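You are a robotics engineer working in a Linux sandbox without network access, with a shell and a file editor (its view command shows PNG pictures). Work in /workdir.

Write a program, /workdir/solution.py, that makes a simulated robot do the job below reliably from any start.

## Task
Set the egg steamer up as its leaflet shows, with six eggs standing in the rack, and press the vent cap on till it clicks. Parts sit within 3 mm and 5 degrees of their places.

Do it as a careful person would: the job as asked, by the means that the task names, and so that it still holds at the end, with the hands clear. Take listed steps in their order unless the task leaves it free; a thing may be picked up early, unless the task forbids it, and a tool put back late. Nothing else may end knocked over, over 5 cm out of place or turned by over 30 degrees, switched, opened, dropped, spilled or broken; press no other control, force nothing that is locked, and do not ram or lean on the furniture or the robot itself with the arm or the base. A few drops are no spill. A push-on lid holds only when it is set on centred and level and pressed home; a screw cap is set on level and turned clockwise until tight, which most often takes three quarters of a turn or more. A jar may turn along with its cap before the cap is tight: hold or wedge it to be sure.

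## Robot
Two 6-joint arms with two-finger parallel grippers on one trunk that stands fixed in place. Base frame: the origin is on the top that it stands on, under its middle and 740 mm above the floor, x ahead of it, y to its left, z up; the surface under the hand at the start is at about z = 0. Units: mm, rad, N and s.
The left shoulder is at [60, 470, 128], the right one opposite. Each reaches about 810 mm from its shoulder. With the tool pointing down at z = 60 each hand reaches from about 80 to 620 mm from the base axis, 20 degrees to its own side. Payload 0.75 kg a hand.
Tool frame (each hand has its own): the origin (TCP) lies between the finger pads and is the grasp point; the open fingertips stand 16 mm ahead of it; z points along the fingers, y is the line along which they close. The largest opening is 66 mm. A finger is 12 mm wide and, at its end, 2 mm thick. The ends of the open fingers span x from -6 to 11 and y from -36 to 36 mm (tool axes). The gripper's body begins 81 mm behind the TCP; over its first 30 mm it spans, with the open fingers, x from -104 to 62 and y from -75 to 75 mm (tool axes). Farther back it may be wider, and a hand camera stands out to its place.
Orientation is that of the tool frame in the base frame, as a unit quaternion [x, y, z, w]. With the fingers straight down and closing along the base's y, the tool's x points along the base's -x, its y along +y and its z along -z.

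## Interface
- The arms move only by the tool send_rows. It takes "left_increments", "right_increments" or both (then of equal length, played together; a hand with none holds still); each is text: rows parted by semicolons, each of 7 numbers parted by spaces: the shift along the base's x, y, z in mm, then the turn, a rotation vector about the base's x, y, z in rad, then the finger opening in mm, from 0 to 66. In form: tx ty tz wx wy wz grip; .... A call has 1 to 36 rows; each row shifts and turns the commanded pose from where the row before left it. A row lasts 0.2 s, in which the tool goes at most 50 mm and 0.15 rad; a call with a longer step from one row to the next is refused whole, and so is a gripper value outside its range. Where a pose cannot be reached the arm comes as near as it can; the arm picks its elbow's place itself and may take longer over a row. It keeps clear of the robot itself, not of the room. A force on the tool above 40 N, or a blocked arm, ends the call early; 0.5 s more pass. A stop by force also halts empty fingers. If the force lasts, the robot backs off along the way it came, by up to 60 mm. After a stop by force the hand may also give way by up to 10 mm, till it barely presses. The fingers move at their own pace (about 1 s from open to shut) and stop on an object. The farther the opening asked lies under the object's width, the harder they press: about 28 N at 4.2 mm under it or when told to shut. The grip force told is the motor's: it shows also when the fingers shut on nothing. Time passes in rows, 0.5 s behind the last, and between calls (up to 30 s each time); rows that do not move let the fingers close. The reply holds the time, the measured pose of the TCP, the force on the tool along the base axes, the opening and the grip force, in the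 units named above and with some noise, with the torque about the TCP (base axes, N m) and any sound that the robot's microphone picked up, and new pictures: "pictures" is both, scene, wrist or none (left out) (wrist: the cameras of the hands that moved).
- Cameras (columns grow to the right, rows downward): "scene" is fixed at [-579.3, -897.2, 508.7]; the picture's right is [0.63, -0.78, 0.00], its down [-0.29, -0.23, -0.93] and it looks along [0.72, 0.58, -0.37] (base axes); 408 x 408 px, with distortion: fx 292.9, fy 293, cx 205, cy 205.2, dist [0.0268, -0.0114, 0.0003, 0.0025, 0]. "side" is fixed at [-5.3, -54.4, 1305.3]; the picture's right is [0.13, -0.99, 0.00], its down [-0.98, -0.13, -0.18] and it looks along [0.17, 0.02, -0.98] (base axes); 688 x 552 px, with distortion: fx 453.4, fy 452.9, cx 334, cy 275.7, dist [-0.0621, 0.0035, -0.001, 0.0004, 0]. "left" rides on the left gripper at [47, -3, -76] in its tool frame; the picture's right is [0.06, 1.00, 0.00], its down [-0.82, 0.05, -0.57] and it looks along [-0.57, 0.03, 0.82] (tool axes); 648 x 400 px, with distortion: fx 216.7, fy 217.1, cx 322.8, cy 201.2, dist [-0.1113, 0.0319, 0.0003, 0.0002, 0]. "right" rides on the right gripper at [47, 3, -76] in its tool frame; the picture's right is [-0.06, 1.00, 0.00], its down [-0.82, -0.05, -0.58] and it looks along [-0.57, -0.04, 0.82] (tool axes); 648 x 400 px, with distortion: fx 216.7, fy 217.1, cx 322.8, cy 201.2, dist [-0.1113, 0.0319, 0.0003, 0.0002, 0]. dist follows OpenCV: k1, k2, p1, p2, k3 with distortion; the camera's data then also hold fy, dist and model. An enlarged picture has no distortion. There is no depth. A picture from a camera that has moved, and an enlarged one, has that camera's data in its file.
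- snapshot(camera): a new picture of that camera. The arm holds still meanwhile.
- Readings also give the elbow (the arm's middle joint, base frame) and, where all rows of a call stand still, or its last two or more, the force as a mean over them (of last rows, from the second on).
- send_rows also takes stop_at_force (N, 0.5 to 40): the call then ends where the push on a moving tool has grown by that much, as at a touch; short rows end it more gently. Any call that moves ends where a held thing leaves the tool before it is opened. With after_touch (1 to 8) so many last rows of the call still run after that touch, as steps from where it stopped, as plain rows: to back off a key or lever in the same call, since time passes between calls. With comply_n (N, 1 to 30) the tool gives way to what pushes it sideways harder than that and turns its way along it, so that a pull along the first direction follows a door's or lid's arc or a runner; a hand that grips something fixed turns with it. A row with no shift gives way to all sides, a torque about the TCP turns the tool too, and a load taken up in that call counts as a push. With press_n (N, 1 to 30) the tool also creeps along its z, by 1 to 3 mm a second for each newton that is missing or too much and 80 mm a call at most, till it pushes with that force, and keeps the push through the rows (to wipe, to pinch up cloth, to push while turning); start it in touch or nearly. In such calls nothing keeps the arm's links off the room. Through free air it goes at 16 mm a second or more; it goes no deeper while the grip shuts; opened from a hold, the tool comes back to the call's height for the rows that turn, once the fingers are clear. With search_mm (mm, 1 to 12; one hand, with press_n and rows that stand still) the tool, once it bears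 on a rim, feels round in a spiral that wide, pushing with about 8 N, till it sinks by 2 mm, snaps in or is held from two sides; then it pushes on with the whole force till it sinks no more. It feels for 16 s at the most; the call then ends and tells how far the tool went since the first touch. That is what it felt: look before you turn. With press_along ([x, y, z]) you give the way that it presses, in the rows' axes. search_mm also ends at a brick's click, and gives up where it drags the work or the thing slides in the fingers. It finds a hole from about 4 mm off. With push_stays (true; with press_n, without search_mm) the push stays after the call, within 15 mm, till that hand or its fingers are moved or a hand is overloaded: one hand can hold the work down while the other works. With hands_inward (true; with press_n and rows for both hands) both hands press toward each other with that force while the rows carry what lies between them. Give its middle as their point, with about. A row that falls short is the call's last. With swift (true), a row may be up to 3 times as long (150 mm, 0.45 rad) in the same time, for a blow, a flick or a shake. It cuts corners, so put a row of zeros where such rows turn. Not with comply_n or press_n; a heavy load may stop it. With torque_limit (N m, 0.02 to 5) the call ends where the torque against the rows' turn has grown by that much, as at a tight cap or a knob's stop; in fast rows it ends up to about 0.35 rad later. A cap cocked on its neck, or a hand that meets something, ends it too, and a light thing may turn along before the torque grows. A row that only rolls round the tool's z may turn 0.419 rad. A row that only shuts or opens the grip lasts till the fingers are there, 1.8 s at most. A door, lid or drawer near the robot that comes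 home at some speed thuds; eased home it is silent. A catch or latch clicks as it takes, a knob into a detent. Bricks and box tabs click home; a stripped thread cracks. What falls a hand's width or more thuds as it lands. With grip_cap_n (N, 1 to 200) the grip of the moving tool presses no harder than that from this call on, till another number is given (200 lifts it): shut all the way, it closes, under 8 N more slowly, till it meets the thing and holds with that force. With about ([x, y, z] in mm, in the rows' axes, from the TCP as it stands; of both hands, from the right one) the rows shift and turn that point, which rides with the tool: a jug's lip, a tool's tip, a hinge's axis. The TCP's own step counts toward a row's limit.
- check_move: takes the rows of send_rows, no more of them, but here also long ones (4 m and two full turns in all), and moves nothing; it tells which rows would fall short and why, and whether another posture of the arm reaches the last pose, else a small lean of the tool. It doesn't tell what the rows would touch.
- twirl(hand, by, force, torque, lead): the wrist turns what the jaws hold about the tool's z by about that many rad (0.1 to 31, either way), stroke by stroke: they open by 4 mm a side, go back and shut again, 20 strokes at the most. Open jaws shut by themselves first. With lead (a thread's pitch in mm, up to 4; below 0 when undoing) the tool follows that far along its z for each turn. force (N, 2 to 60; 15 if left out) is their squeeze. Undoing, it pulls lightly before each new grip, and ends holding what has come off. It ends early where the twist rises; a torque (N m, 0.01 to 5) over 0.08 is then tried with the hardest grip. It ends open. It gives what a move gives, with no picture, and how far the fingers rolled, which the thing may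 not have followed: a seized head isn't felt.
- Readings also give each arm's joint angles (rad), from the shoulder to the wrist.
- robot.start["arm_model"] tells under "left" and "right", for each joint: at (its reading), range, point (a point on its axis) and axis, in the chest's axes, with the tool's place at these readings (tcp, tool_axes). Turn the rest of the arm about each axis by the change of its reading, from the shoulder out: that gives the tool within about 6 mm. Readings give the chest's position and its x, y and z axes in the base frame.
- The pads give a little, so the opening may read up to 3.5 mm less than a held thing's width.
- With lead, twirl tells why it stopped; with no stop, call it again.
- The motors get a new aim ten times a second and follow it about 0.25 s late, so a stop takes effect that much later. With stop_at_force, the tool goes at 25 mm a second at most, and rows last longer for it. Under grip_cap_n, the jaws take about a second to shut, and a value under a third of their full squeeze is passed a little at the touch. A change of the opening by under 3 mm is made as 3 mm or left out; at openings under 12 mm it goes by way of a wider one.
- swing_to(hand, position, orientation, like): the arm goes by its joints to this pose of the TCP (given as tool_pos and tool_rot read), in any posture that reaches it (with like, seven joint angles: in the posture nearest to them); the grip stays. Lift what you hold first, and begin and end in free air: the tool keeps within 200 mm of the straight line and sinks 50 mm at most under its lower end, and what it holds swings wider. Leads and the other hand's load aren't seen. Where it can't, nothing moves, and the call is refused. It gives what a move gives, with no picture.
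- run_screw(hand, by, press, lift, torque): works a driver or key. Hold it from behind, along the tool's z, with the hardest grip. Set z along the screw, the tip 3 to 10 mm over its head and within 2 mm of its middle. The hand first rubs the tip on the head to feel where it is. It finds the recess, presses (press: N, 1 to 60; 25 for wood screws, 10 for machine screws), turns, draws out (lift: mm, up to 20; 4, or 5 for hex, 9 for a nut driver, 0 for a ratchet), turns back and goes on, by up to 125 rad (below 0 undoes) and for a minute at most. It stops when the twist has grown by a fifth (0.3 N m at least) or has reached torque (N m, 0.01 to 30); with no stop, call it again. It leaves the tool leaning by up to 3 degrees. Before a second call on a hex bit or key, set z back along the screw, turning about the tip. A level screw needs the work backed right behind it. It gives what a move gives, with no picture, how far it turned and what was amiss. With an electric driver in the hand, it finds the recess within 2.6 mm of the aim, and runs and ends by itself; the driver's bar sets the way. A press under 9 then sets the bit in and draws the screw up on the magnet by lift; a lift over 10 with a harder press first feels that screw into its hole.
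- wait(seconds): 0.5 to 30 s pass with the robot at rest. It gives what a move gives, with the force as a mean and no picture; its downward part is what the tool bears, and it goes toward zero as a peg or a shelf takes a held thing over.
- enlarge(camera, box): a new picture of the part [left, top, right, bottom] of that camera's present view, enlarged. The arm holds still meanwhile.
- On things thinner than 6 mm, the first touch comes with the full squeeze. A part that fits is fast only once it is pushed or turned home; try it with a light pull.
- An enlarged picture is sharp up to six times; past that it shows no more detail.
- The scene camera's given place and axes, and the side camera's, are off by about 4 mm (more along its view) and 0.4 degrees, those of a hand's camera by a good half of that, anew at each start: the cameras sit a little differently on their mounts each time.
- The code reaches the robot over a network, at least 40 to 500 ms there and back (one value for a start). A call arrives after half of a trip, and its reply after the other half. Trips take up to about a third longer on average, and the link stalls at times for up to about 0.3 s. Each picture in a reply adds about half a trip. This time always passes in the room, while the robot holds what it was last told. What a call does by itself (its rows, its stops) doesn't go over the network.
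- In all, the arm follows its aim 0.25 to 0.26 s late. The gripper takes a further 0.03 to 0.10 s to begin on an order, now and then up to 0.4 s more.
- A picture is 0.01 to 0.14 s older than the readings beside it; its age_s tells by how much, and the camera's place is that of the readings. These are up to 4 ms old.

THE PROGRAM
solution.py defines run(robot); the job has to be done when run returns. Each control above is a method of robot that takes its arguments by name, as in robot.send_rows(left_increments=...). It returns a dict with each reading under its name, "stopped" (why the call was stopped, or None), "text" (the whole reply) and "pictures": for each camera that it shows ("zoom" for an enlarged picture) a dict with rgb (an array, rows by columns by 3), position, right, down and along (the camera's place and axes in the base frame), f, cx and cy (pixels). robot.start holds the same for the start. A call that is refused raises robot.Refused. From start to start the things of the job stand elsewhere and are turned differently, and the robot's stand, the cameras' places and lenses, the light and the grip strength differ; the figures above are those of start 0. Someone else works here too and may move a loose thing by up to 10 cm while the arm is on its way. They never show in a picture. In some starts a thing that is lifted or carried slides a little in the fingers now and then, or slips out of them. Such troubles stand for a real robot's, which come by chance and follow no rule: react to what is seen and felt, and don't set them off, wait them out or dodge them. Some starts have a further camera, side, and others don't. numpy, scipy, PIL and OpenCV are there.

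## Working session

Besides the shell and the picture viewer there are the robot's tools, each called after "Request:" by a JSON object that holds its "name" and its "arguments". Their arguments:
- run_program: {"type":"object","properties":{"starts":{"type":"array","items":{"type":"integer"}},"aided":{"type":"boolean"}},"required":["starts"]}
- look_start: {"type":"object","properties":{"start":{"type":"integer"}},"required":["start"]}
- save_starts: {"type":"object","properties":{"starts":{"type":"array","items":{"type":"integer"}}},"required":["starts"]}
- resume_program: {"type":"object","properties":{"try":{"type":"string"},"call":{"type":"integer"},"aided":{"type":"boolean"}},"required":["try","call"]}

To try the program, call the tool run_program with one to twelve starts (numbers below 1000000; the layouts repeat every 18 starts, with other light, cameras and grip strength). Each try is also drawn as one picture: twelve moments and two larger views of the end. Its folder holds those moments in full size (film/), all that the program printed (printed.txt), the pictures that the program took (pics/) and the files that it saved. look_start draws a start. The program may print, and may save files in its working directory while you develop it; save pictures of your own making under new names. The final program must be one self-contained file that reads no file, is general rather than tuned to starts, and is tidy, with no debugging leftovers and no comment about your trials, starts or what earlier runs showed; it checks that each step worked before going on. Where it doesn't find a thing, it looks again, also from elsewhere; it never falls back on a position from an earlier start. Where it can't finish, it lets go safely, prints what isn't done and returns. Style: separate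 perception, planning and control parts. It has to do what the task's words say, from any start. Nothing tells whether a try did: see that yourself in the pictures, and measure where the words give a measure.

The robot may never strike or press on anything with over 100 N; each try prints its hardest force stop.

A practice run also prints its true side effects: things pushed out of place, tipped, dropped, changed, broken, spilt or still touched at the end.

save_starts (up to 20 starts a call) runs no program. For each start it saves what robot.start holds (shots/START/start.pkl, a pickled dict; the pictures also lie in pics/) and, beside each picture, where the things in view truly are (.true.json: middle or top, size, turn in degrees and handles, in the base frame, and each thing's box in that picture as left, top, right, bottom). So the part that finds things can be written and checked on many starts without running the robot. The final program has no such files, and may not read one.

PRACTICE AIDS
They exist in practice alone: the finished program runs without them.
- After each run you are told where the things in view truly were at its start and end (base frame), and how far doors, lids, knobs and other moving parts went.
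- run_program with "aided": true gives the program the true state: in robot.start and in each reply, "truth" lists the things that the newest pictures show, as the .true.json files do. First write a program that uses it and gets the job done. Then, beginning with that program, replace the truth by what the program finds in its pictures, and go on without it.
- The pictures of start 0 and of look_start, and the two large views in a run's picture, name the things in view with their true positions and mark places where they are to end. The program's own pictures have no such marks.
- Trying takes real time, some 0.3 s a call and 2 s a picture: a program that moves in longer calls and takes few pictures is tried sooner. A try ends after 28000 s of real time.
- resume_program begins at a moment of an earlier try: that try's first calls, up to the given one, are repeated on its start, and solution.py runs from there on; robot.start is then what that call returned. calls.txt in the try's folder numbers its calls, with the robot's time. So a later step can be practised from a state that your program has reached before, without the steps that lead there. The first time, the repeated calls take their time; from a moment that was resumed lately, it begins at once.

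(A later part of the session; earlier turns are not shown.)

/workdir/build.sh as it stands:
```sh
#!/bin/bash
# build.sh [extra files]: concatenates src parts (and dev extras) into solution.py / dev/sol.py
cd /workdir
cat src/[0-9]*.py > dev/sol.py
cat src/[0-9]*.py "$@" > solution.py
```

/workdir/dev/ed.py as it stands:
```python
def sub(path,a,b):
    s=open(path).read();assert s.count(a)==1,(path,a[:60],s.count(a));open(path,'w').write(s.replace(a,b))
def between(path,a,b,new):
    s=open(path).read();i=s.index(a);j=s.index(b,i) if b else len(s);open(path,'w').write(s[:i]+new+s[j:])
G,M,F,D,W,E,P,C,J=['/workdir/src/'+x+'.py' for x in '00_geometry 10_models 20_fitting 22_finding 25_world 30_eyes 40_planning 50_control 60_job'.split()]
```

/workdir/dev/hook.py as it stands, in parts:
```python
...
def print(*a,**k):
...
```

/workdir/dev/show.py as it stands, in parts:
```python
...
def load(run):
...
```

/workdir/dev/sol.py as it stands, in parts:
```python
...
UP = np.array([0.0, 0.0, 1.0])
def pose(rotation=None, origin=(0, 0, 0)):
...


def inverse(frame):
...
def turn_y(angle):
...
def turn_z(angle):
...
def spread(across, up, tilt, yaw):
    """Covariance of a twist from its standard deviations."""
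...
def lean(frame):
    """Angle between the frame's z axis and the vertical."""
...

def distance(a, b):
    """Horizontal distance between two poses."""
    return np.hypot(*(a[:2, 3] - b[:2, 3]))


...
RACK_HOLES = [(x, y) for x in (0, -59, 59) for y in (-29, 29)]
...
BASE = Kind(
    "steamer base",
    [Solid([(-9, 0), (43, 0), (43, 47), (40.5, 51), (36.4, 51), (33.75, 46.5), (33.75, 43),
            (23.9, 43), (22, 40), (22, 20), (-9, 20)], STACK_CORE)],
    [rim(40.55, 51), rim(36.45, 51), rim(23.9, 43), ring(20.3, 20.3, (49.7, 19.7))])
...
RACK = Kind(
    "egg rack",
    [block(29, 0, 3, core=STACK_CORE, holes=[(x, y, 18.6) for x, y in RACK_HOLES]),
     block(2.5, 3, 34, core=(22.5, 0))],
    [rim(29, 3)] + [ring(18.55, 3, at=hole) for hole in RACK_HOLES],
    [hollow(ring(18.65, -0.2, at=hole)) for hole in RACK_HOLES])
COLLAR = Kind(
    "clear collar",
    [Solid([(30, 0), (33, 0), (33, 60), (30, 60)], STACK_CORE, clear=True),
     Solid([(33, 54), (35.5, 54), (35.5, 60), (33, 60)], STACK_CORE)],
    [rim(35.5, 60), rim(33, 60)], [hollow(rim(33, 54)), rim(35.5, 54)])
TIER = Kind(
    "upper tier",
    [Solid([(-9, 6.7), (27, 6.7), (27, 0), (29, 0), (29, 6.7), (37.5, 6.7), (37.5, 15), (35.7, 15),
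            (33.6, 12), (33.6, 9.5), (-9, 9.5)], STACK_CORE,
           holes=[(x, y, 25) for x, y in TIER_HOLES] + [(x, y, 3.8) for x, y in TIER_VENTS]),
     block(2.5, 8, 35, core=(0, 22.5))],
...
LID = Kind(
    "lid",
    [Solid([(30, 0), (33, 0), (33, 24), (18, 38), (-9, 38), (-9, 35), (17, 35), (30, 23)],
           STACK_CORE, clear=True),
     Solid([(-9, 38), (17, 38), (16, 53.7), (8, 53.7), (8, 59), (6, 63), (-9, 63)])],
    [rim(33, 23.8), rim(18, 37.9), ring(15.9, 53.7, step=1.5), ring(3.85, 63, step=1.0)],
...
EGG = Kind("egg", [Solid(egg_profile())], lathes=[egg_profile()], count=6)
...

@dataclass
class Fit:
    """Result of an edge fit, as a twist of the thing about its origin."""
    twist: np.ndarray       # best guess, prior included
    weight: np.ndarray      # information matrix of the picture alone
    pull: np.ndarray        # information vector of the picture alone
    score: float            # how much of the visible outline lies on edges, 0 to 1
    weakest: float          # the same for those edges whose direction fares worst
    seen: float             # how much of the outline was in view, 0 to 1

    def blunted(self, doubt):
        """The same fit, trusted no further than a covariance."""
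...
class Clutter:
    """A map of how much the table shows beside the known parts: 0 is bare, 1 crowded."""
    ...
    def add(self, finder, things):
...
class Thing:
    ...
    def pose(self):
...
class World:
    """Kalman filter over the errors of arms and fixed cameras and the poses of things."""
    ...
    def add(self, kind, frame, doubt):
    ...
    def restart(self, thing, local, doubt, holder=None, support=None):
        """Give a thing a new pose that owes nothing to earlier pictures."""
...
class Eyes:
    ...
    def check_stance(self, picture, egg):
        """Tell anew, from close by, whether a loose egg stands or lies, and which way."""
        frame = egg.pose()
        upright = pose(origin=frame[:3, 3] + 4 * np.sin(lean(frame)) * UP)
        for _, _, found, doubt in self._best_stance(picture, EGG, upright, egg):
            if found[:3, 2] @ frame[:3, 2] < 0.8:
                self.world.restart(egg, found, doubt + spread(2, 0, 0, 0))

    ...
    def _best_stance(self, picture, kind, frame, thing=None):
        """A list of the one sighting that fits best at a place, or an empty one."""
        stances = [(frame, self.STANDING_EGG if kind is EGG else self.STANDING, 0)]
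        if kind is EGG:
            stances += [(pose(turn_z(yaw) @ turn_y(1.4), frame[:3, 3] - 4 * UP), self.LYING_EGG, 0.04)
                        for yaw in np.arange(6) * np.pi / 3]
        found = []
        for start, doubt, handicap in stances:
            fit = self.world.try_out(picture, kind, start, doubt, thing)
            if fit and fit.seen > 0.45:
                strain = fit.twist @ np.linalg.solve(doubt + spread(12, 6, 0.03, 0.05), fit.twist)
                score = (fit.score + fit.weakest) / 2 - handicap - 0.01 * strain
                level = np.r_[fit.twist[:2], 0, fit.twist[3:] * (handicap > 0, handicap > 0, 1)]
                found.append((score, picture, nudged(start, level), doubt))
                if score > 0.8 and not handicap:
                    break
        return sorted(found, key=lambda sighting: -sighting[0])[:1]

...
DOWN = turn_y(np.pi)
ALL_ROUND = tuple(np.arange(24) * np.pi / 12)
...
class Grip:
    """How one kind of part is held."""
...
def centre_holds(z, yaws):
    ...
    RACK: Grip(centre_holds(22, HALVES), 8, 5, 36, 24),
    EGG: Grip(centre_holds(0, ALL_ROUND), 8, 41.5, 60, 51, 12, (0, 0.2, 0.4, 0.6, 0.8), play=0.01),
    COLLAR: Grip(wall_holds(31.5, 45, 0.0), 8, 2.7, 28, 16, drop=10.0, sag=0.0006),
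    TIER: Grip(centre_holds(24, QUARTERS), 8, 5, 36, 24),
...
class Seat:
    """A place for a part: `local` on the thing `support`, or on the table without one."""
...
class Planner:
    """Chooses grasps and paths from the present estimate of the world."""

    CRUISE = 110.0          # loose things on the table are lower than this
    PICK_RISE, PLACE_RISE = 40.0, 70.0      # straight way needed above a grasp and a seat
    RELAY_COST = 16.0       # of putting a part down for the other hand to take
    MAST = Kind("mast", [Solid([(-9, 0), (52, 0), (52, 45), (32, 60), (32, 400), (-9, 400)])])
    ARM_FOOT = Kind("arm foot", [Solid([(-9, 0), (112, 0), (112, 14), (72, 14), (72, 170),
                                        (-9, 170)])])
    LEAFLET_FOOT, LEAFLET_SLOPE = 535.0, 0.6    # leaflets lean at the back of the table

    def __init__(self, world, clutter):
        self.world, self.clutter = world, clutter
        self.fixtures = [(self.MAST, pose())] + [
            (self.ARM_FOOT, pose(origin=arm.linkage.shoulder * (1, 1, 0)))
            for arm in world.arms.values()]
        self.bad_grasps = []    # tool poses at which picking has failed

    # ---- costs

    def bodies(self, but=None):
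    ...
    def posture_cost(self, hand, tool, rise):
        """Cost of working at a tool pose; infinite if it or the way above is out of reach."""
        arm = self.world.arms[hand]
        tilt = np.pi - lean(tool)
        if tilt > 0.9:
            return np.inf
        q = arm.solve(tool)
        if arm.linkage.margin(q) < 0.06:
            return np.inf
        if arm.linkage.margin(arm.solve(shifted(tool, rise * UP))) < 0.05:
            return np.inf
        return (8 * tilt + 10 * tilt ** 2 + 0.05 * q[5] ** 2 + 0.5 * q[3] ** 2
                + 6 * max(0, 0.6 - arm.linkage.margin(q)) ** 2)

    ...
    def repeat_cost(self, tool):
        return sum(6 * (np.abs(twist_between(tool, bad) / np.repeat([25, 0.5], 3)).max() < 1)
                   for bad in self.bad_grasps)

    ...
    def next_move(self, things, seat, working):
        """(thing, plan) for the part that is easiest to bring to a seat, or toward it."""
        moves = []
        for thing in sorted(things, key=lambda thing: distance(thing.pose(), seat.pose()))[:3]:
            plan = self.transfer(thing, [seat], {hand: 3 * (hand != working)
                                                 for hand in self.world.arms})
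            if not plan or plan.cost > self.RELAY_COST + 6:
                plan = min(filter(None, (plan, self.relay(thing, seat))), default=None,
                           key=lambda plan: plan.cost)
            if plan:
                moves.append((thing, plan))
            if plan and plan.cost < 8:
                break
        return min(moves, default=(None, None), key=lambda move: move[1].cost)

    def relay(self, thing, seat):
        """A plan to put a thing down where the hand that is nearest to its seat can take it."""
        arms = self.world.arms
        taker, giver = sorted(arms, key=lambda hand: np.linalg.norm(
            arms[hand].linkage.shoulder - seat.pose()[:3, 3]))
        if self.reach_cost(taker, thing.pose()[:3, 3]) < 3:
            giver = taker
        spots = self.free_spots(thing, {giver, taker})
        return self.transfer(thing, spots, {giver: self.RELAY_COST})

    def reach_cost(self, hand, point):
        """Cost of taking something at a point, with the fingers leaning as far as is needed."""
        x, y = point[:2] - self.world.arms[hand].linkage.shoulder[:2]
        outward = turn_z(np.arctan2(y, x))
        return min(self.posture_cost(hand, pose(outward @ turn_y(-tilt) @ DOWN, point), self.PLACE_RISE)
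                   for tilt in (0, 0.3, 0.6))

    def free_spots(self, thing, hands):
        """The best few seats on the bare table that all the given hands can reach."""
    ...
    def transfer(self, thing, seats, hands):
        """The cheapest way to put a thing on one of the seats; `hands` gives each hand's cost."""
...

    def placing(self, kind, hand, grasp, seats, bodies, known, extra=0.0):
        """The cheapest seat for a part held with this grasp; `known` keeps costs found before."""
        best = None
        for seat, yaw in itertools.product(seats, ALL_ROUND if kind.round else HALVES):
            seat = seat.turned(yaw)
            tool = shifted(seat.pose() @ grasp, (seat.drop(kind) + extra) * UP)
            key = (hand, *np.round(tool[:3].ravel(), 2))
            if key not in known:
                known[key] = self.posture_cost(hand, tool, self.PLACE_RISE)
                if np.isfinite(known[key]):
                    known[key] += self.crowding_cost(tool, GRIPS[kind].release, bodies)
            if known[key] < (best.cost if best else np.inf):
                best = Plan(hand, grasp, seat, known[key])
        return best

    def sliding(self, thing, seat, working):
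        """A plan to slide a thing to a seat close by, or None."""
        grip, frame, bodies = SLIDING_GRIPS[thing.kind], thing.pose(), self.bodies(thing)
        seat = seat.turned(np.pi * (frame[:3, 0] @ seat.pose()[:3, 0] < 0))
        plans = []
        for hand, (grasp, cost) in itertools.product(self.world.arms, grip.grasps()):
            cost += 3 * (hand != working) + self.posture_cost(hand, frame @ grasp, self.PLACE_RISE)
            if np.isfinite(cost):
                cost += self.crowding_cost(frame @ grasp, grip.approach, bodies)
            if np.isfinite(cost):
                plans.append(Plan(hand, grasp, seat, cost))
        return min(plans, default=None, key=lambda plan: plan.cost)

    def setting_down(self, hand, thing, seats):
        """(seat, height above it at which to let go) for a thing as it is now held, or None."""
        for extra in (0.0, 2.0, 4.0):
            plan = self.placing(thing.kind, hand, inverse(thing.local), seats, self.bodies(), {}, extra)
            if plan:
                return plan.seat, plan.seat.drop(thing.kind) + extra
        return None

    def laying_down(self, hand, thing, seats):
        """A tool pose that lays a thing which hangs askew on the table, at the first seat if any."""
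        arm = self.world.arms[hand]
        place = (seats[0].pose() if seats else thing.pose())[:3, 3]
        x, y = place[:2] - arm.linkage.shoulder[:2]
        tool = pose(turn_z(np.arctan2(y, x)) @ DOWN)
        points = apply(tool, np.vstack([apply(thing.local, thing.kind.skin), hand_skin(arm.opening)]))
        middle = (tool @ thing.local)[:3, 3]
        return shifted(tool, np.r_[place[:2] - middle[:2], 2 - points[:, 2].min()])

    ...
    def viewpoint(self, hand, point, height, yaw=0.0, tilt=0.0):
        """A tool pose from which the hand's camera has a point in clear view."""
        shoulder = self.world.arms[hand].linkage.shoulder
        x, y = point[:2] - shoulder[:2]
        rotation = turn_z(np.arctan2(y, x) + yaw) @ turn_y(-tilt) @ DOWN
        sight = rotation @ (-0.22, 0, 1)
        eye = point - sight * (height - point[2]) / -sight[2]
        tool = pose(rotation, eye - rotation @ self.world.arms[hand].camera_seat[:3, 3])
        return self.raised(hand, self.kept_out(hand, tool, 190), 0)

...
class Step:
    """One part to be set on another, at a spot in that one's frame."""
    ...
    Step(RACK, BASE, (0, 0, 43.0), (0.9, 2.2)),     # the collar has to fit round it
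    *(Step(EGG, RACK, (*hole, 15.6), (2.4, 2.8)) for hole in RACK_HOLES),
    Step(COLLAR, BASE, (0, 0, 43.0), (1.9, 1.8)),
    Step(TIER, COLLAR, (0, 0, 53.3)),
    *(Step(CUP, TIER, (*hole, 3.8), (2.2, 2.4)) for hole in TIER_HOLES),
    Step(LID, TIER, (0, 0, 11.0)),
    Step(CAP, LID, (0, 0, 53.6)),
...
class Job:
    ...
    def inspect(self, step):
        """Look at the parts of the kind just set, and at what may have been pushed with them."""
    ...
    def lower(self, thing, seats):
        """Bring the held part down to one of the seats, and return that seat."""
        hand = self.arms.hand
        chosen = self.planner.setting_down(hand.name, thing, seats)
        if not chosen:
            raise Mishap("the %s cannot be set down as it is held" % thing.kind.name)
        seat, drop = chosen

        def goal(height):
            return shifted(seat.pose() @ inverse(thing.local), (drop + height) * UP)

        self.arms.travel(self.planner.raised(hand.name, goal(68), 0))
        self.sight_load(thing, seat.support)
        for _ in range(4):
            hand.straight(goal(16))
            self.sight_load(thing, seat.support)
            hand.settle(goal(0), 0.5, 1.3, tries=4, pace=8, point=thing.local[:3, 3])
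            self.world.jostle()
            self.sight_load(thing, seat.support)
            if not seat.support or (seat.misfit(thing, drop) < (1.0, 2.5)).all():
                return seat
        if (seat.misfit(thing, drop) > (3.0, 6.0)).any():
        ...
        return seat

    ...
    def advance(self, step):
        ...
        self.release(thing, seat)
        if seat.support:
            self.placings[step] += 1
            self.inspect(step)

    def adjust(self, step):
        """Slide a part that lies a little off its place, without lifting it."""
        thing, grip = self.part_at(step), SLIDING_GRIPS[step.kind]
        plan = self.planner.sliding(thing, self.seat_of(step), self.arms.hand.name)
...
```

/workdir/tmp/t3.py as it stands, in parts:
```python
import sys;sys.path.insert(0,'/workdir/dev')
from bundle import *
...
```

```bash
cd /workdir && cat > tmp/e4.py <<'EOF'
import sys; sys.path.insert(0,'/workdir/dev')
from ed import *
sub(P,'''[(-9, 0), (112, 0), (112, 14), (72, 14), (72, 170),
                                        (-9, 170)]''','''[(-9, 0), (112, 0), (112, 14), (84, 14), (84, 170),
                                        (-9, 170)]''')
sub(P,'''    EGG: Grip(centre_holds(0, ALL_ROUND), 8, 41.5, 60, 51, 12, (0, 0.2, 0.4, 0.6, 0.8), play=0.01),
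''','''    EGG: Grip(centre_holds(0, ALL_ROUND), 8, 41.5, 60, 49, 12, (0, 0.2, 0.4, 0.6, 0.8, 0.95, 1.25, 1.6),
              drop=2.5, play=0.01),
''')
sub(P,'if tilt > 0.9:','if tilt > 1.0:')
sub(P,'''        self.bad_grasps = []    # tool poses at which picking has failed
''','''        self.bad_grasps = []    # tool poses at which picking has failed
        self.relays = Counter()     # how often each part has been put down on its way
''')
sub(P,'return sum(6 * (np.abs','return sum(10 * (np.abs')
sub(P,'''@dataclass
class Plan:
    hand: str
    grasp: np.ndarray       # the tool's pose in the part's frame
    seat: Seat
    cost: float
''','''@dataclass
class Plan:
    hand: str
    grasp: np.ndarray       # the tool's pose in the part's frame
    seat: Seat
    cost: float


def cheapest(plans):
    return min(filter(None, plans), default=None, key=lambda plan: plan.cost)
''')
sub(P,'''                plan = min(filter(None, (plan, self.relay(thing, seat))), default=None,
                           key=lambda plan: plan.cost)
''','''                plan = cheapest([plan, self.relay(thing, seat)])
''')
sub(P,'''        return min(plans, default=None, key=lambda plan: plan.cost)

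    def setting_down''','''        return cheapest(plans)

    def setting_down''')
between(P,'    def relay(self','    def reach_cost','''    def relay(self, thing, seat):
        """A plan to put a thing down where the hand that is nearest to its seat can take it."""
        shoulders = {hand: arm.linkage.shoulder for hand, arm in self.world.arms.items()}
        frame = thing.pose()
        taker = min(shoulders, key=lambda hand: np.linalg.norm(shoulders[hand] - seat.pose()[:3, 3]))
        giver = min(shoulders, key=lambda hand: self.reach_cost(hand, frame[:3, 3]) + 3 * (hand != taker))
        spots, cost = self.free_spots(thing, {giver, taker}), self.RELAY_COST * (1 + self.relays[thing])
        plans = [self.transfer(thing, spots, {giver: cost})]
        if thing.kind is EGG and lean(frame) > 1:   # pointing at the arm, it is easy to stand up
            places = [spot.local[:3, 3] - 3.5 * UP for spot in spots]
            lying = [Seat(None, pose(turn_z(bearing(place, shoulders[giver])) @ turn_y(1.33), place))
                     for place in places]
            plans.append(self.transfer(thing, lying, {giver: 2 * cost}))
        return cheapest(plans)

''')
sub(P,'''        x, y = point[:2] - self.world.arms[hand].linkage.shoulder[:2]
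        outward = turn_z(np.arctan2(y, x))
''','''        outward = turn_z(bearing(self.world.arms[hand].linkage.shoulder, point))
''')
sub(P,'''        x, y = place[:2] - arm.linkage.shoulder[:2]
        tool = pose(turn_z(np.arctan2(y, x)) @ DOWN)
''','''        tool = pose(turn_z(bearing(arm.linkage.shoulder, place)) @ DOWN)
''')
sub(P,'''        x, y = point[:2] - shoulder[:2]
        rotation = turn_z(np.arctan2(y, x) + yaw) @ turn_y(-tilt) @ DOWN
''','''        rotation = turn_z(bearing(shoulder, point) + yaw) @ turn_y(-tilt) @ DOWN
''')
sub(G,'def distance(a, b):','''def bearing(start, end):
    """Direction, seen from above, of the way from one point to another."""
    return np.arctan2(end[1] - start[1], end[0] - start[0])


def distance(a, b):''')
sub(P,'def placing(self, kind, hand, grasp, seats, bodies, known, extra=0.0):','def placing(self, kind, hand, grasp, seats, bodies, known, rise=PLACE_RISE, extra=0.0):')
sub(P,'known[key] = self.posture_cost(hand, tool, self.PLACE_RISE)','known[key] = self.posture_cost(hand, tool, rise)')
sub(P,'''            plan = self.placing(thing.kind, hand, inverse(thing.local), seats, self.bodies(), {}, extra)
''','''            plan = self.placing(thing.kind, hand, inverse(thing.local), seats, self.bodies(), {},
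                                self.PLACE_RISE / 2, extra)
''')
sub(E,'if found[:3, 2] @ frame[:3, 2] < 0.8:','if found[:3, 2] @ frame[:3, 2] < 0.995:')
sub(E,'turn_y(1.4)','turn_y(1.52)')
sub(J,'Step(TIER, COLLAR, (0, 0, 53.3)),','Step(TIER, COLLAR, (0, 0, 53.3), (1.9, 4.0)),')
sub(J,'Step(LID, TIER, (0, 0, 11.0)),','Step(LID, TIER, (0, 0, 11.0), (1.9, 2.6)),')
sub(J,'(2.4, 2.8))','(2.4, 3.2))')
sub(J,'< (1.0, 2.5)).all()','< (0.8, 2.0)).all()')
sub(J,'''        if seat.support:
            self.placings[step] += 1
            self.inspect(step)

    def adjust''','''        if seat.support:
            self.placings[step] += 1
            self.inspect(step)
        else:
            self.planner.relays[thing] += 1

    def adjust''')
EOF
python tmp/e4.py; ./build.sh dev/hook.py; cat > tmp/p1.py <<'EOF'
import sys,pickle,time;sys.path.insert(0,'/workdir/dev')
from sol import *
np.set_printoptions(suppress=True,precision=2,linewidth=200)
s=pickle.load(open('shots/13/start.pkl','rb'));W=World(s);Pl=Planner(W,Clutter());Z=spread(1,1,.01,.01)
b=W.add(BASE,pose(turn_z(0.05),(190,-128,0)),Z);r=W.add(RACK,pose(),Z);W.restart(r,pose(origin=43*UP),Z,support=b)
for h in RACK_HOLES[:5]: e=W.add(EGG,pose(),Z);W.restart(e,pose(origin=(*h,16.5)),Z,support=r)
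e=W.add(EGG,pose(),Z);seat=Seat(r,pose(origin=(*RACK_HOLES[5],15.6)))
for xy in ((72,292),(600,229),(200,420),(300,100)):
  for ln in (1.33,1.73):
    o=[]
    for yaw in np.arange(6)*np.pi/3:
        e.local=pose(turn_z(yaw)@turn_y(ln),(*xy,21.5));t0=time.process_time();t,p=Pl.next_move([e],seat,'left')
        o.append('--' if not p else '%s%s %.0f (%.0fs)'%(p.hand[0],'D' if p.seat.support else 'L' if lean(p.seat.local)>1 else 'R',p.cost,time.process_time()-t0))
    print(xy,ln,o)
EOF
python tmp/p1.py
```

```text
(72, 292) 1.33 ['lD 30 (3s)', 'lD 35 (3s)', 'lD 35 (2s)', 'lD 30 (3s)', 'lD 30 (3s)', 'lD 30 (3s)']
(72, 292) 1.73 ['lD 40 (2s)', 'lL 45 (2s)', 'lL 45 (2s)', 'lD 40 (3s)', 'lD 40 (2s)', 'lD 40 (2s)']
(600, 229) 1.33 ['lL 51 (2s)', 'lD 38 (2s)', 'lD 35 (3s)', 'lD 34 (2s)', 'lD 37 (2s)', 'lL 51 (2s)']
(600, 229) 1.73 ['--', 'lD 50 (2s)', 'lD 46 (2s)', 'lD 45 (2s)', 'lD 47 (2s)', 'lL 54 (1s)']
(200, 420) 1.33 ['lD 30 (2s)', 'lD 32 (3s)', 'lL 46 (2s)', 'lL 46 (2s)', 'lD 33 (2s)', 'lD 30 (3s)']
(200, 420) 1.73 ['lD 40 (2s)', 'lD 43 (2s)', 'lL 50 (2s)', 'lL 49 (2s)', 'lD 43 (2s)', 'lD 41 (2s)']
(300, 100) 1.33 ['lD 30 (3s)', 'lD 30 (3s)', 'lD 32 (2s)', 'lD 30 (3s)', 'lD 30 (3s)', 'lD 30 (2s)']
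(300, 100) 1.73 ['lD 40 (2s)', 'lD 41 (2s)', 'lL 45 (2s)', 'lD 41 (2s)', 'lD 40 (2s)', 'rD 44 (2s)']
```

```bash
cd /workdir && ls && wc -l src/* && cat build.sh && ls dev && cat src/60_job.py
```

```text
build.sh
dev
pics
runs
shots
solution.py
src
src_v1
start0
tmp
tools_truth.py
   118 src/00_geometry.py
   295 src/10_models.py
   199 src/20_fitting.py
   129 src/22_finding.py
   308 src/25_world.py
   207 src/30_eyes.py
   377 src/40_planning.py
   140 src/50_control.py
   413 src/60_job.py
  2186 total
#!/bin/bash
# build.sh [extra files]: concatenates src parts (and dev extras) into solution.py / dev/sol.py
cd /workdir
cat src/[0-9]*.py > dev/sol.py
cat src/[0-9]*.py "$@" > solution.py
__pycache__
bundle.py
carve.py
collect.py
ed.py
exp_ik.py
exp_ik2.py
final.py
fit0.py
fit_exp.py
hist.py
hook.py
lg
lib0.py
mont.py
noise.py
o_noegg.py
o_push.py
plot.py
replay.py
show.py
sol.py
surv.py
tr.py
wide.py
x_self.py
# =============================================================================
# The job
# =============================================================================

class GiveUp(Exception):
    """The job cannot be finished."""


@dataclass(frozen=True)
class Step:
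    """One part to be set on another, at a spot in that one's frame."""
    kind: Kind
    support: Kind
    spot: tuple
    tolerance: tuple = (1.9, 2.2)   # sideways and up: a part farther off is set again


STEPS = (
    Step(DISH, BASE, (0, 0, 21.3), (3.0, 4.5)),
    Step(RACK, BASE, (0, 0, 43.0), (0.9, 2.2)),     # the collar has to fit round it
    *(Step(EGG, RACK, (*hole, 15.6), (2.4, 3.2)) for hole in RACK_HOLES),
    Step(COLLAR, BASE, (0, 0, 43.0), (1.9, 1.8)),
    Step(TIER, COLLAR, (0, 0, 53.3), (1.9, 4.0)),
    *(Step(CUP, TIER, (*hole, 3.8), (2.2, 2.4)) for hole in TIER_HOLES),
    Step(LID, TIER, (0, 0, 11.0), (1.9, 2.6)),
    Step(CAP, LID, (0, 0, 53.6)),
)


class Arms:
    """Lets one hand at a time, `hand`, work over the table while the other is parked."""

    def __init__(self, robot, world, planner):
        self.world, self.planner = world, planner
        self.hands = {name: Hand(robot, world, name) for name in world.arms}
        self.out = list(self.hands.values())
        self.hand = self.out[0]

    def travel(self, goal):
        self.hand.follow(self.planner.route(self.hand.name, goal), 30 if self.world.held() else 44)

    def view(self, point, height, yaw=0.0, tilt=0.0):
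        self.travel(self.planner.viewpoint(self.hand.name, point, height, yaw, tilt))

    def withdraw(self):
        """Rise from among the parts with empty fingers, and let them open on the next move."""
        tool = self.hand.arm.tool()
        self.hand.straight(self.planner.raised(self.hand.name, tool, 45), 12)
        self.hand.opening = 66.0

    def park(self, but=None):
        for hand in [hand for hand in self.out if hand.name != but]:
            self.hand = hand
            self.travel(self.planner.parking(hand.name))
            self.out.remove(hand)

    def use(self, name):
        self.park(but=name)
        self.hand = self.hands[name]
        self.out = [self.hand]
        return self.hand


class Search:
    """Looks round for parts, from the likeliest place to everywhere."""

    SCORES = (0.55, 0.45)       # what counts as found, in the first round and in the last

    def __init__(self, world, eyes, planner, arms):
        self.world, self.eyes, self.planner, self.arms = world, eyes, planner, arms
        self.lead = None        # where something was last seen
        self.calibrated = set()

    def _view(self, hand, point, height, yaw=0.0, tilt=0.0):
        self.arms.use(hand)
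        self.arms.view(point, height, yaw, tilt)
        picture = self.eyes.snapshot(hand)
        self.eyes.take_bearings(picture)
        return picture

    def _pictures(self, height):
        """One set of pictures after the other, which in the end cover the table."""
        lead, self.lead = self.lead, None
        if lead is not None:
            yield [self._view(self.arms.hand.name, lead * (1, 1, 0), 300 + height)]
        self.arms.park()
        yield self.eyes.overview()
        for hand, point in self.planner.scan_points(np.zeros(3) if lead is None else lead):
            yield [self._view(hand, point, 370)]

    def calibrate(self, hand):
        """Learn an arm's errors, once, by looking at the large parts from several postures."""
        if hand in self.calibrated:
            return
        side = np.sign(self.world.arms[hand].linkage.shoulder[1])
        large = [thing.pose()[:3, 3] for thing in self.world.things if not thing.kind.round]
        middle = np.mean(large, 0) * (1, 1, 0) + (0, 130 * side, 0)
        for height, yaw, tilt in ((340, 0.0, 0.35), (300, 1.1 * side, 0.1), (290, -0.9 * side, 0.2)):
            self._view(hand, middle, height, yaw, tilt)
        self.calibrated.add(hand)

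    def survey(self):
        """Look until every part has been seen or the whole table has been looked at."""
        for pictures in self._pictures(0):
            self.eyes.discover(pictures, self.SCORES[0])
            if all(len(self.world.all_of(kind)) == kind.count for kind in PARTS):
                return

    def loose(self, kind, height=0.0):
        """The loose parts of a kind; missing ones are looked for on the table and at `height`."""
        wanted = kind.count if self.lead is not None else len(self.world.seated(kind)) + 1
        for score in self.SCORES:
            pictures = self._pictures(height)
            while len(self.world.all_of(kind)) < wanted and (batch := next(pictures, None)) is not None:
                self.eyes.discover(batch, score, {0.0, height})
        if not self.world.loose(kind):
            raise GiveUp("no %s was found" % kind.name)
        return self.world.loose(kind)

    def steamer(self):
        """Find the steamer again after it has been moved."""
        base = self.world.all_of(BASE)[0]
        self.world.loosen(base, spread(8, 0, 0, 0.05))
        for score in self.SCORES:
            self.lead = base.pose()[:3, 3]
            if any(self.eyes.rediscover_steamer(pictures, score) for pictures in self._pictures(100)):
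                return
        raise GiveUp("the steamer was not found again")

    def lose(self, thing):
        self.lead = thing.pose()[:3, 3]
        self.world.forget(thing)


class Job:
    """Works through the leaflet's steps, checking each and trying again where it failed."""

    MOST_TRIES = 9
    CAP_FORCE = 30.0

    def __init__(self, robot):
        self.world = World(robot.start)
        self.eyes = Eyes(robot, self.world)
        self.planner = Planner(self.world, self.eyes.clutter)
        self.arms = Arms(robot, self.world, self.planner)
        self.search = Search(self.world, self.eyes, self.planner, self.arms)
        self.tries, self.placings = Counter(), Counter()
        self.off_place = set()      # seated parts that are to be slid into place
        self.surveyed = self.steamer_lost = self.clicked = False

    # ---- the state of the work

    def seat_of(self, step):
        spot = np.array(step.spot, float)
        if step.kind is COLLAR:     # midway in the groove between the base's wall and the rack
            spot[:2] = self.world.all_of(RACK)[0].local[:2, 3] / 2
        return Seat(self.world.all_of(step.support)[0], pose(origin=spot))

    def part_at(self, step):
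        return next((thing for thing in self.world.seated(step.kind)
                     if distance(thing.local, pose(origin=step.spot)) < 15), None)

    def open_steps(self):
        return [step for step in STEPS if self.part_at(step) in (None, *self.off_place)]

    def sits_well(self, thing, leeway):
        """Whether a part is in one of its places; more is allowed the oftener it has been set."""
        if thing.kind is CAP:
            return self.clicked
        return any((self.seat_of(step).misfit(thing) - 0.3 * max(0, self.placings[step] - 1)
                    < np.multiply(step.tolerance, leeway)).all()
                   for step in STEPS if step.kind is thing.kind)

    def judge(self, thing, leeway=1.0):
        """Mark a part that sits badly to be slid into place, or count it as loose again."""
        self.off_place.discard(thing)
        if self.sits_well(thing, leeway):
            return
        if thing.kind in SLIDING_GRIPS and distance(thing.local, pose()) < 8 and lean(thing.local) < 0.1:
            self.off_place.add(thing)
        else:
            self.world.restart(thing, thing.pose(), spread(1.5, 1, 0.01, 0.015))

    # ---- looking

    def sight_steamer(self, picture):
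        if not self.eyes.follow_steamer(picture):
            self.steamer_lost = True
            raise Mishap("the steamer is not where it was")

    def sight_load(self, thing, support=None):
        """Check that a part is still held, and measure it together with what it is to go on."""
        hand, grip = self.arms.hand, GRIPS[thing.kind]
        if not grip.fits(hand.arm.opening):
            raise Mishap("the %s is no longer held" % thing.kind.name)
        picture = self.eyes.look(hand.name, [thing, support or thing])
        self.world.loosen(thing, grip.doubt(thing.local, 0.4, 0.2 * grip.play))
        self.eyes.update(picture, thing, grip.doubt(thing.local, 4, grip.slip, across=0.12), gain=0.15)
        if support:
            self.sight_steamer(picture)

    def inspect(self, step):
        """Look at the parts of the kind just set, and at what may have been pushed with them."""
        support, astray = self.seat_of(step).support, spread(6, 5, 0.08, 0.06)
        middle = support.pose()[:3, 3] + (step.spot[2] + step.kind.top) * UP
        unseen = self.world.seated(step.kind)
        for yaw in (0.0, 1.2):
            self.arms.view(middle, middle[2] + 165, yaw)
            picture = self.eyes.look(self.arms.hand.name, unseen + self.world.all_of(BASE))
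            self.sight_steamer(picture)
            if step.kind in (CUP, CAP):
                self.eyes.update(picture, support, astray)
            unseen = [thing for thing in unseen if not self.eyes.update(picture, thing, astray)]
            if not unseen:
                break
        for thing in self.world.seated(step.kind):
            if thing in unseen and not self.clicked:
                self.search.lose(thing)
            else:
                self.judge(thing)
        if step.kind in (EGG, CUP, CAP):
            self.judge(support, leeway=1.6)
        if step in self.open_steps():
            if step.kind is COLLAR:
                self.judge(self.world.all_of(RACK)[0])
            raise Mishap("the %s is not in its place" % step.kind.name)

    # ---- picking and placing

    def sight_loose(self, thing, first):
        """Look closely at a part that is about to be picked."""
        expected = thing.pose()
        picture = self.eyes.look(self.arms.hand.name, [thing])
        if first and thing.kind is EGG:
            self.eyes.check_stance(picture, thing)
        if not self.eyes.confirm(picture, thing, first):
            self.search.lose(thing)
            raise Mishap("the %s is not where it was seen" % thing.kind.name)
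        if expected[:3, 2] @ thing.pose()[:3, 2] < 0.98:
            raise Mishap("the %s does not stand as was thought" % thing.kind.name)

    def pick(self, thing, plan):
        hand, grip = self.arms.hand, GRIPS[thing.kind]
        afar = thing.pose() @ plan.grasp @ pose(origin=-90 * UP)
        self.arms.travel(self.planner.raised(hand.name, afar, 0))
        self.sight_loose(thing, first=True)
        hand.set_fingers(grip.approach)
        tool = thing.pose() @ plan.grasp
        height = thing.points()[:, 2].max() + 6 - apply(tool, FINGERTIP)[2]
        hand.straight(self.planner.raised(hand.name, tool, height), 20)
        self.sight_loose(thing, first=False)
        self.planner.bad_grasps.append(tool)
        hand.settle(thing.pose() @ plan.grasp, 1.2, 1.5, tries=3)
        hand.set_fingers(0, grip.force)
        if not grip.fits(hand.arm.opening):
            hand.set_fingers(grip.approach)
            raise Mishap("the fingers did not close on the %s as they should" % thing.kind.name)
        self.planner.bad_grasps.pop()
        local = grip.hanging(hand.arm.tool(), thing.pose())
        self.world.restart(thing, local, grip.doubt(local, 1.5, grip.play), holder=hand.arm)
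        hand.straight(shifted(hand.arm.tool(), 35 * UP), 10)
        self.sight_load(thing)

    def lower(self, thing, seats):
        """Bring the held part down to one of the seats, and return that seat."""
        hand = self.arms.hand
        chosen = self.planner.setting_down(hand.name, thing, seats)
        if not chosen:
            raise Mishap("the %s cannot be set down as it is held" % thing.kind.name)
        seat, drop = chosen

        def goal(height):
            return shifted(seat.pose() @ inverse(thing.local), (drop + height) * UP)

        self.arms.travel(self.planner.raised(hand.name, goal(68), 0))
        self.sight_load(thing, seat.support)
        for _ in range(4):
            hand.straight(goal(16))
            self.sight_load(thing, seat.support)
            hand.settle(goal(0), 0.5, 1.3, tries=4, pace=8, point=thing.local[:3, 3])
            self.world.jostle()
            self.sight_load(thing, seat.support)
            if not seat.support or (seat.misfit(thing, drop) < (0.8, 2.0)).all():
                return seat
        if (seat.misfit(thing, drop) > (3.0, 6.0)).any():
            raise Mishap("the %s could not be brought over its place" % thing.kind.name)
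        return seat

    def release(self, thing, seat):
        self.arms.hand.set_fingers(GRIPS[thing.kind].release)
        self.let_lie(thing, seat)

    def let_lie(self, thing, seat):
        doubt = spread(1.5, 1, min(0.03, 1 / thing.kind.half_size[1]), 0.015)
        self.world.restart(thing, seat.local, doubt, support=seat.support)
        self.arms.withdraw()

    def put_aside(self, thing):
        """Free the hand after a mishap: put the part on the table, if it is still held."""
        hand = self.arms.hand
        if GRIPS[thing.kind].fits(hand.arm.opening):
            spots = self.planner.free_spots(thing, {hand.name})
            if self.planner.setting_down(hand.name, thing, spots):
                self.release(thing, self.lower(thing, spots))
                return
            self.arms.travel(self.planner.laying_down(hand.name, thing, spots))
        self.search.lose(thing)
        hand.set_fingers(GRIPS[thing.kind].release)
        self.arms.withdraw()

    # ---- the steps

    def advance(self, step):
        """Bring a part to its place, or to where the other hand can take it there."""
        seat = self.seat_of(step)
        things = self.search.loose(step.kind, seat.pose()[2, 3] + step.kind.bottom)
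        nearest = min(things, key=lambda thing: distance(thing.pose(), seat.pose()))
        if distance(nearest.pose(), seat.pose()) < 2 * step.kind.radius + 10:
            things = [nearest]      # it is in the way of any other
        thing, plan = self.planner.next_move(things, seat, self.arms.hand.name)
        if not plan:
            self.search.lose(things[0])
            raise Mishap("no way was found to take the " + step.kind.name)
        self.search.calibrate(plan.hand)
        hand = self.arms.use(plan.hand)
        self.pick(thing, plan)
        seat = self.lower(thing, [plan.seat])
        if seat.support and step.kind is COLLAR:
            hand.bed_in(shifted(seat.pose() @ inverse(thing.local), -0.5 * UP))
        if seat.support and step.kind is CAP:
            self.clicked = hand.press(self.CAP_FORCE)
        self.release(thing, seat)
        if seat.support:
            self.placings[step] += 1
            self.inspect(step)
        else:
            self.planner.relays[thing] += 1

    def adjust(self, step):
        """Slide a part that lies a little off its place, without lifting it."""
        thing, grip = self.part_at(step), SLIDING_GRIPS[step.kind]
        plan = self.planner.sliding(thing, self.seat_of(step), self.arms.hand.name)
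        if plan:
            self.search.calibrate(plan.hand)
            hand = self.arms.use(plan.hand)
            self.arms.travel(self.planner.raised(hand.name, thing.pose() @ plan.grasp, 70))
            hand.set_fingers(grip.approach)
            self.sight_steamer(self.eyes.look(hand.name, self.world.steamer()))
            hand.settle(thing.pose() @ plan.grasp, 0.6, 1.5, tries=4, pace=10)
            try:
                hand.set_fingers(0, grip.force)
                goal = plan.seat.pose() @ plan.grasp
                hand.drag(shifted(goal, (hand.arm.tool() - goal)[2, 3] * UP))
                if step.kind is COLLAR:
                    hand.bed_in(shifted(goal, -0.5 * UP))
            finally:
                hand.set_fingers(grip.release)
            self.world.jostle()
            self.let_lie(thing, plan.seat)
        self.placings[step] += 1
        self.inspect(step)

    def attempt(self, step):
        """Do whatever is needed next on the way to a step."""
        if not self.surveyed:
            self.search.survey()
            self.search.loose(BASE)
            self.surveyed = True
        if self.world.held():
            self.put_aside(self.world.held())
        if self.steamer_lost:
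            self.search.steamer()
            self.steamer_lost = False
        if self.part_at(step):
            self.adjust(step)
        else:
            self.advance(step)

    def work(self):
        for hand in self.world.arms:
            self.world.sight_fingers(self.eyes.lenses[hand])
        while self.open_steps():
            step = self.open_steps()[0]
            self.tries[step] += 1
            if self.tries[step] > self.MOST_TRIES:
                raise GiveUp("the %s could not be set in its place" % step.kind.name)
            try:
                self.attempt(step)
            except Mishap as mishap:
                print("Trying again, as %s." % mishap)
                if not self.world.held():
                    with contextlib.suppress(Mishap):
                        self.arms.withdraw()

    def leave(self):
        """Put down whatever is held and take the hands away."""
        for _ in range(3):
            with contextlib.suppress(Mishap):
                if self.world.held():
                    self.put_aside(self.world.held())
                self.arms.park()
                return


def run(robot):
    job = Job(robot)
    try:
        job.work()
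        print("The steamer is set up and its vent cap has clicked.")
    except GiveUp as reason:
        missing = [step.kind.name for step in job.open_steps()]
        print("Stopped, as %s. Not done: %s." % (reason, ", ".join(missing)))
    job.leave()
```

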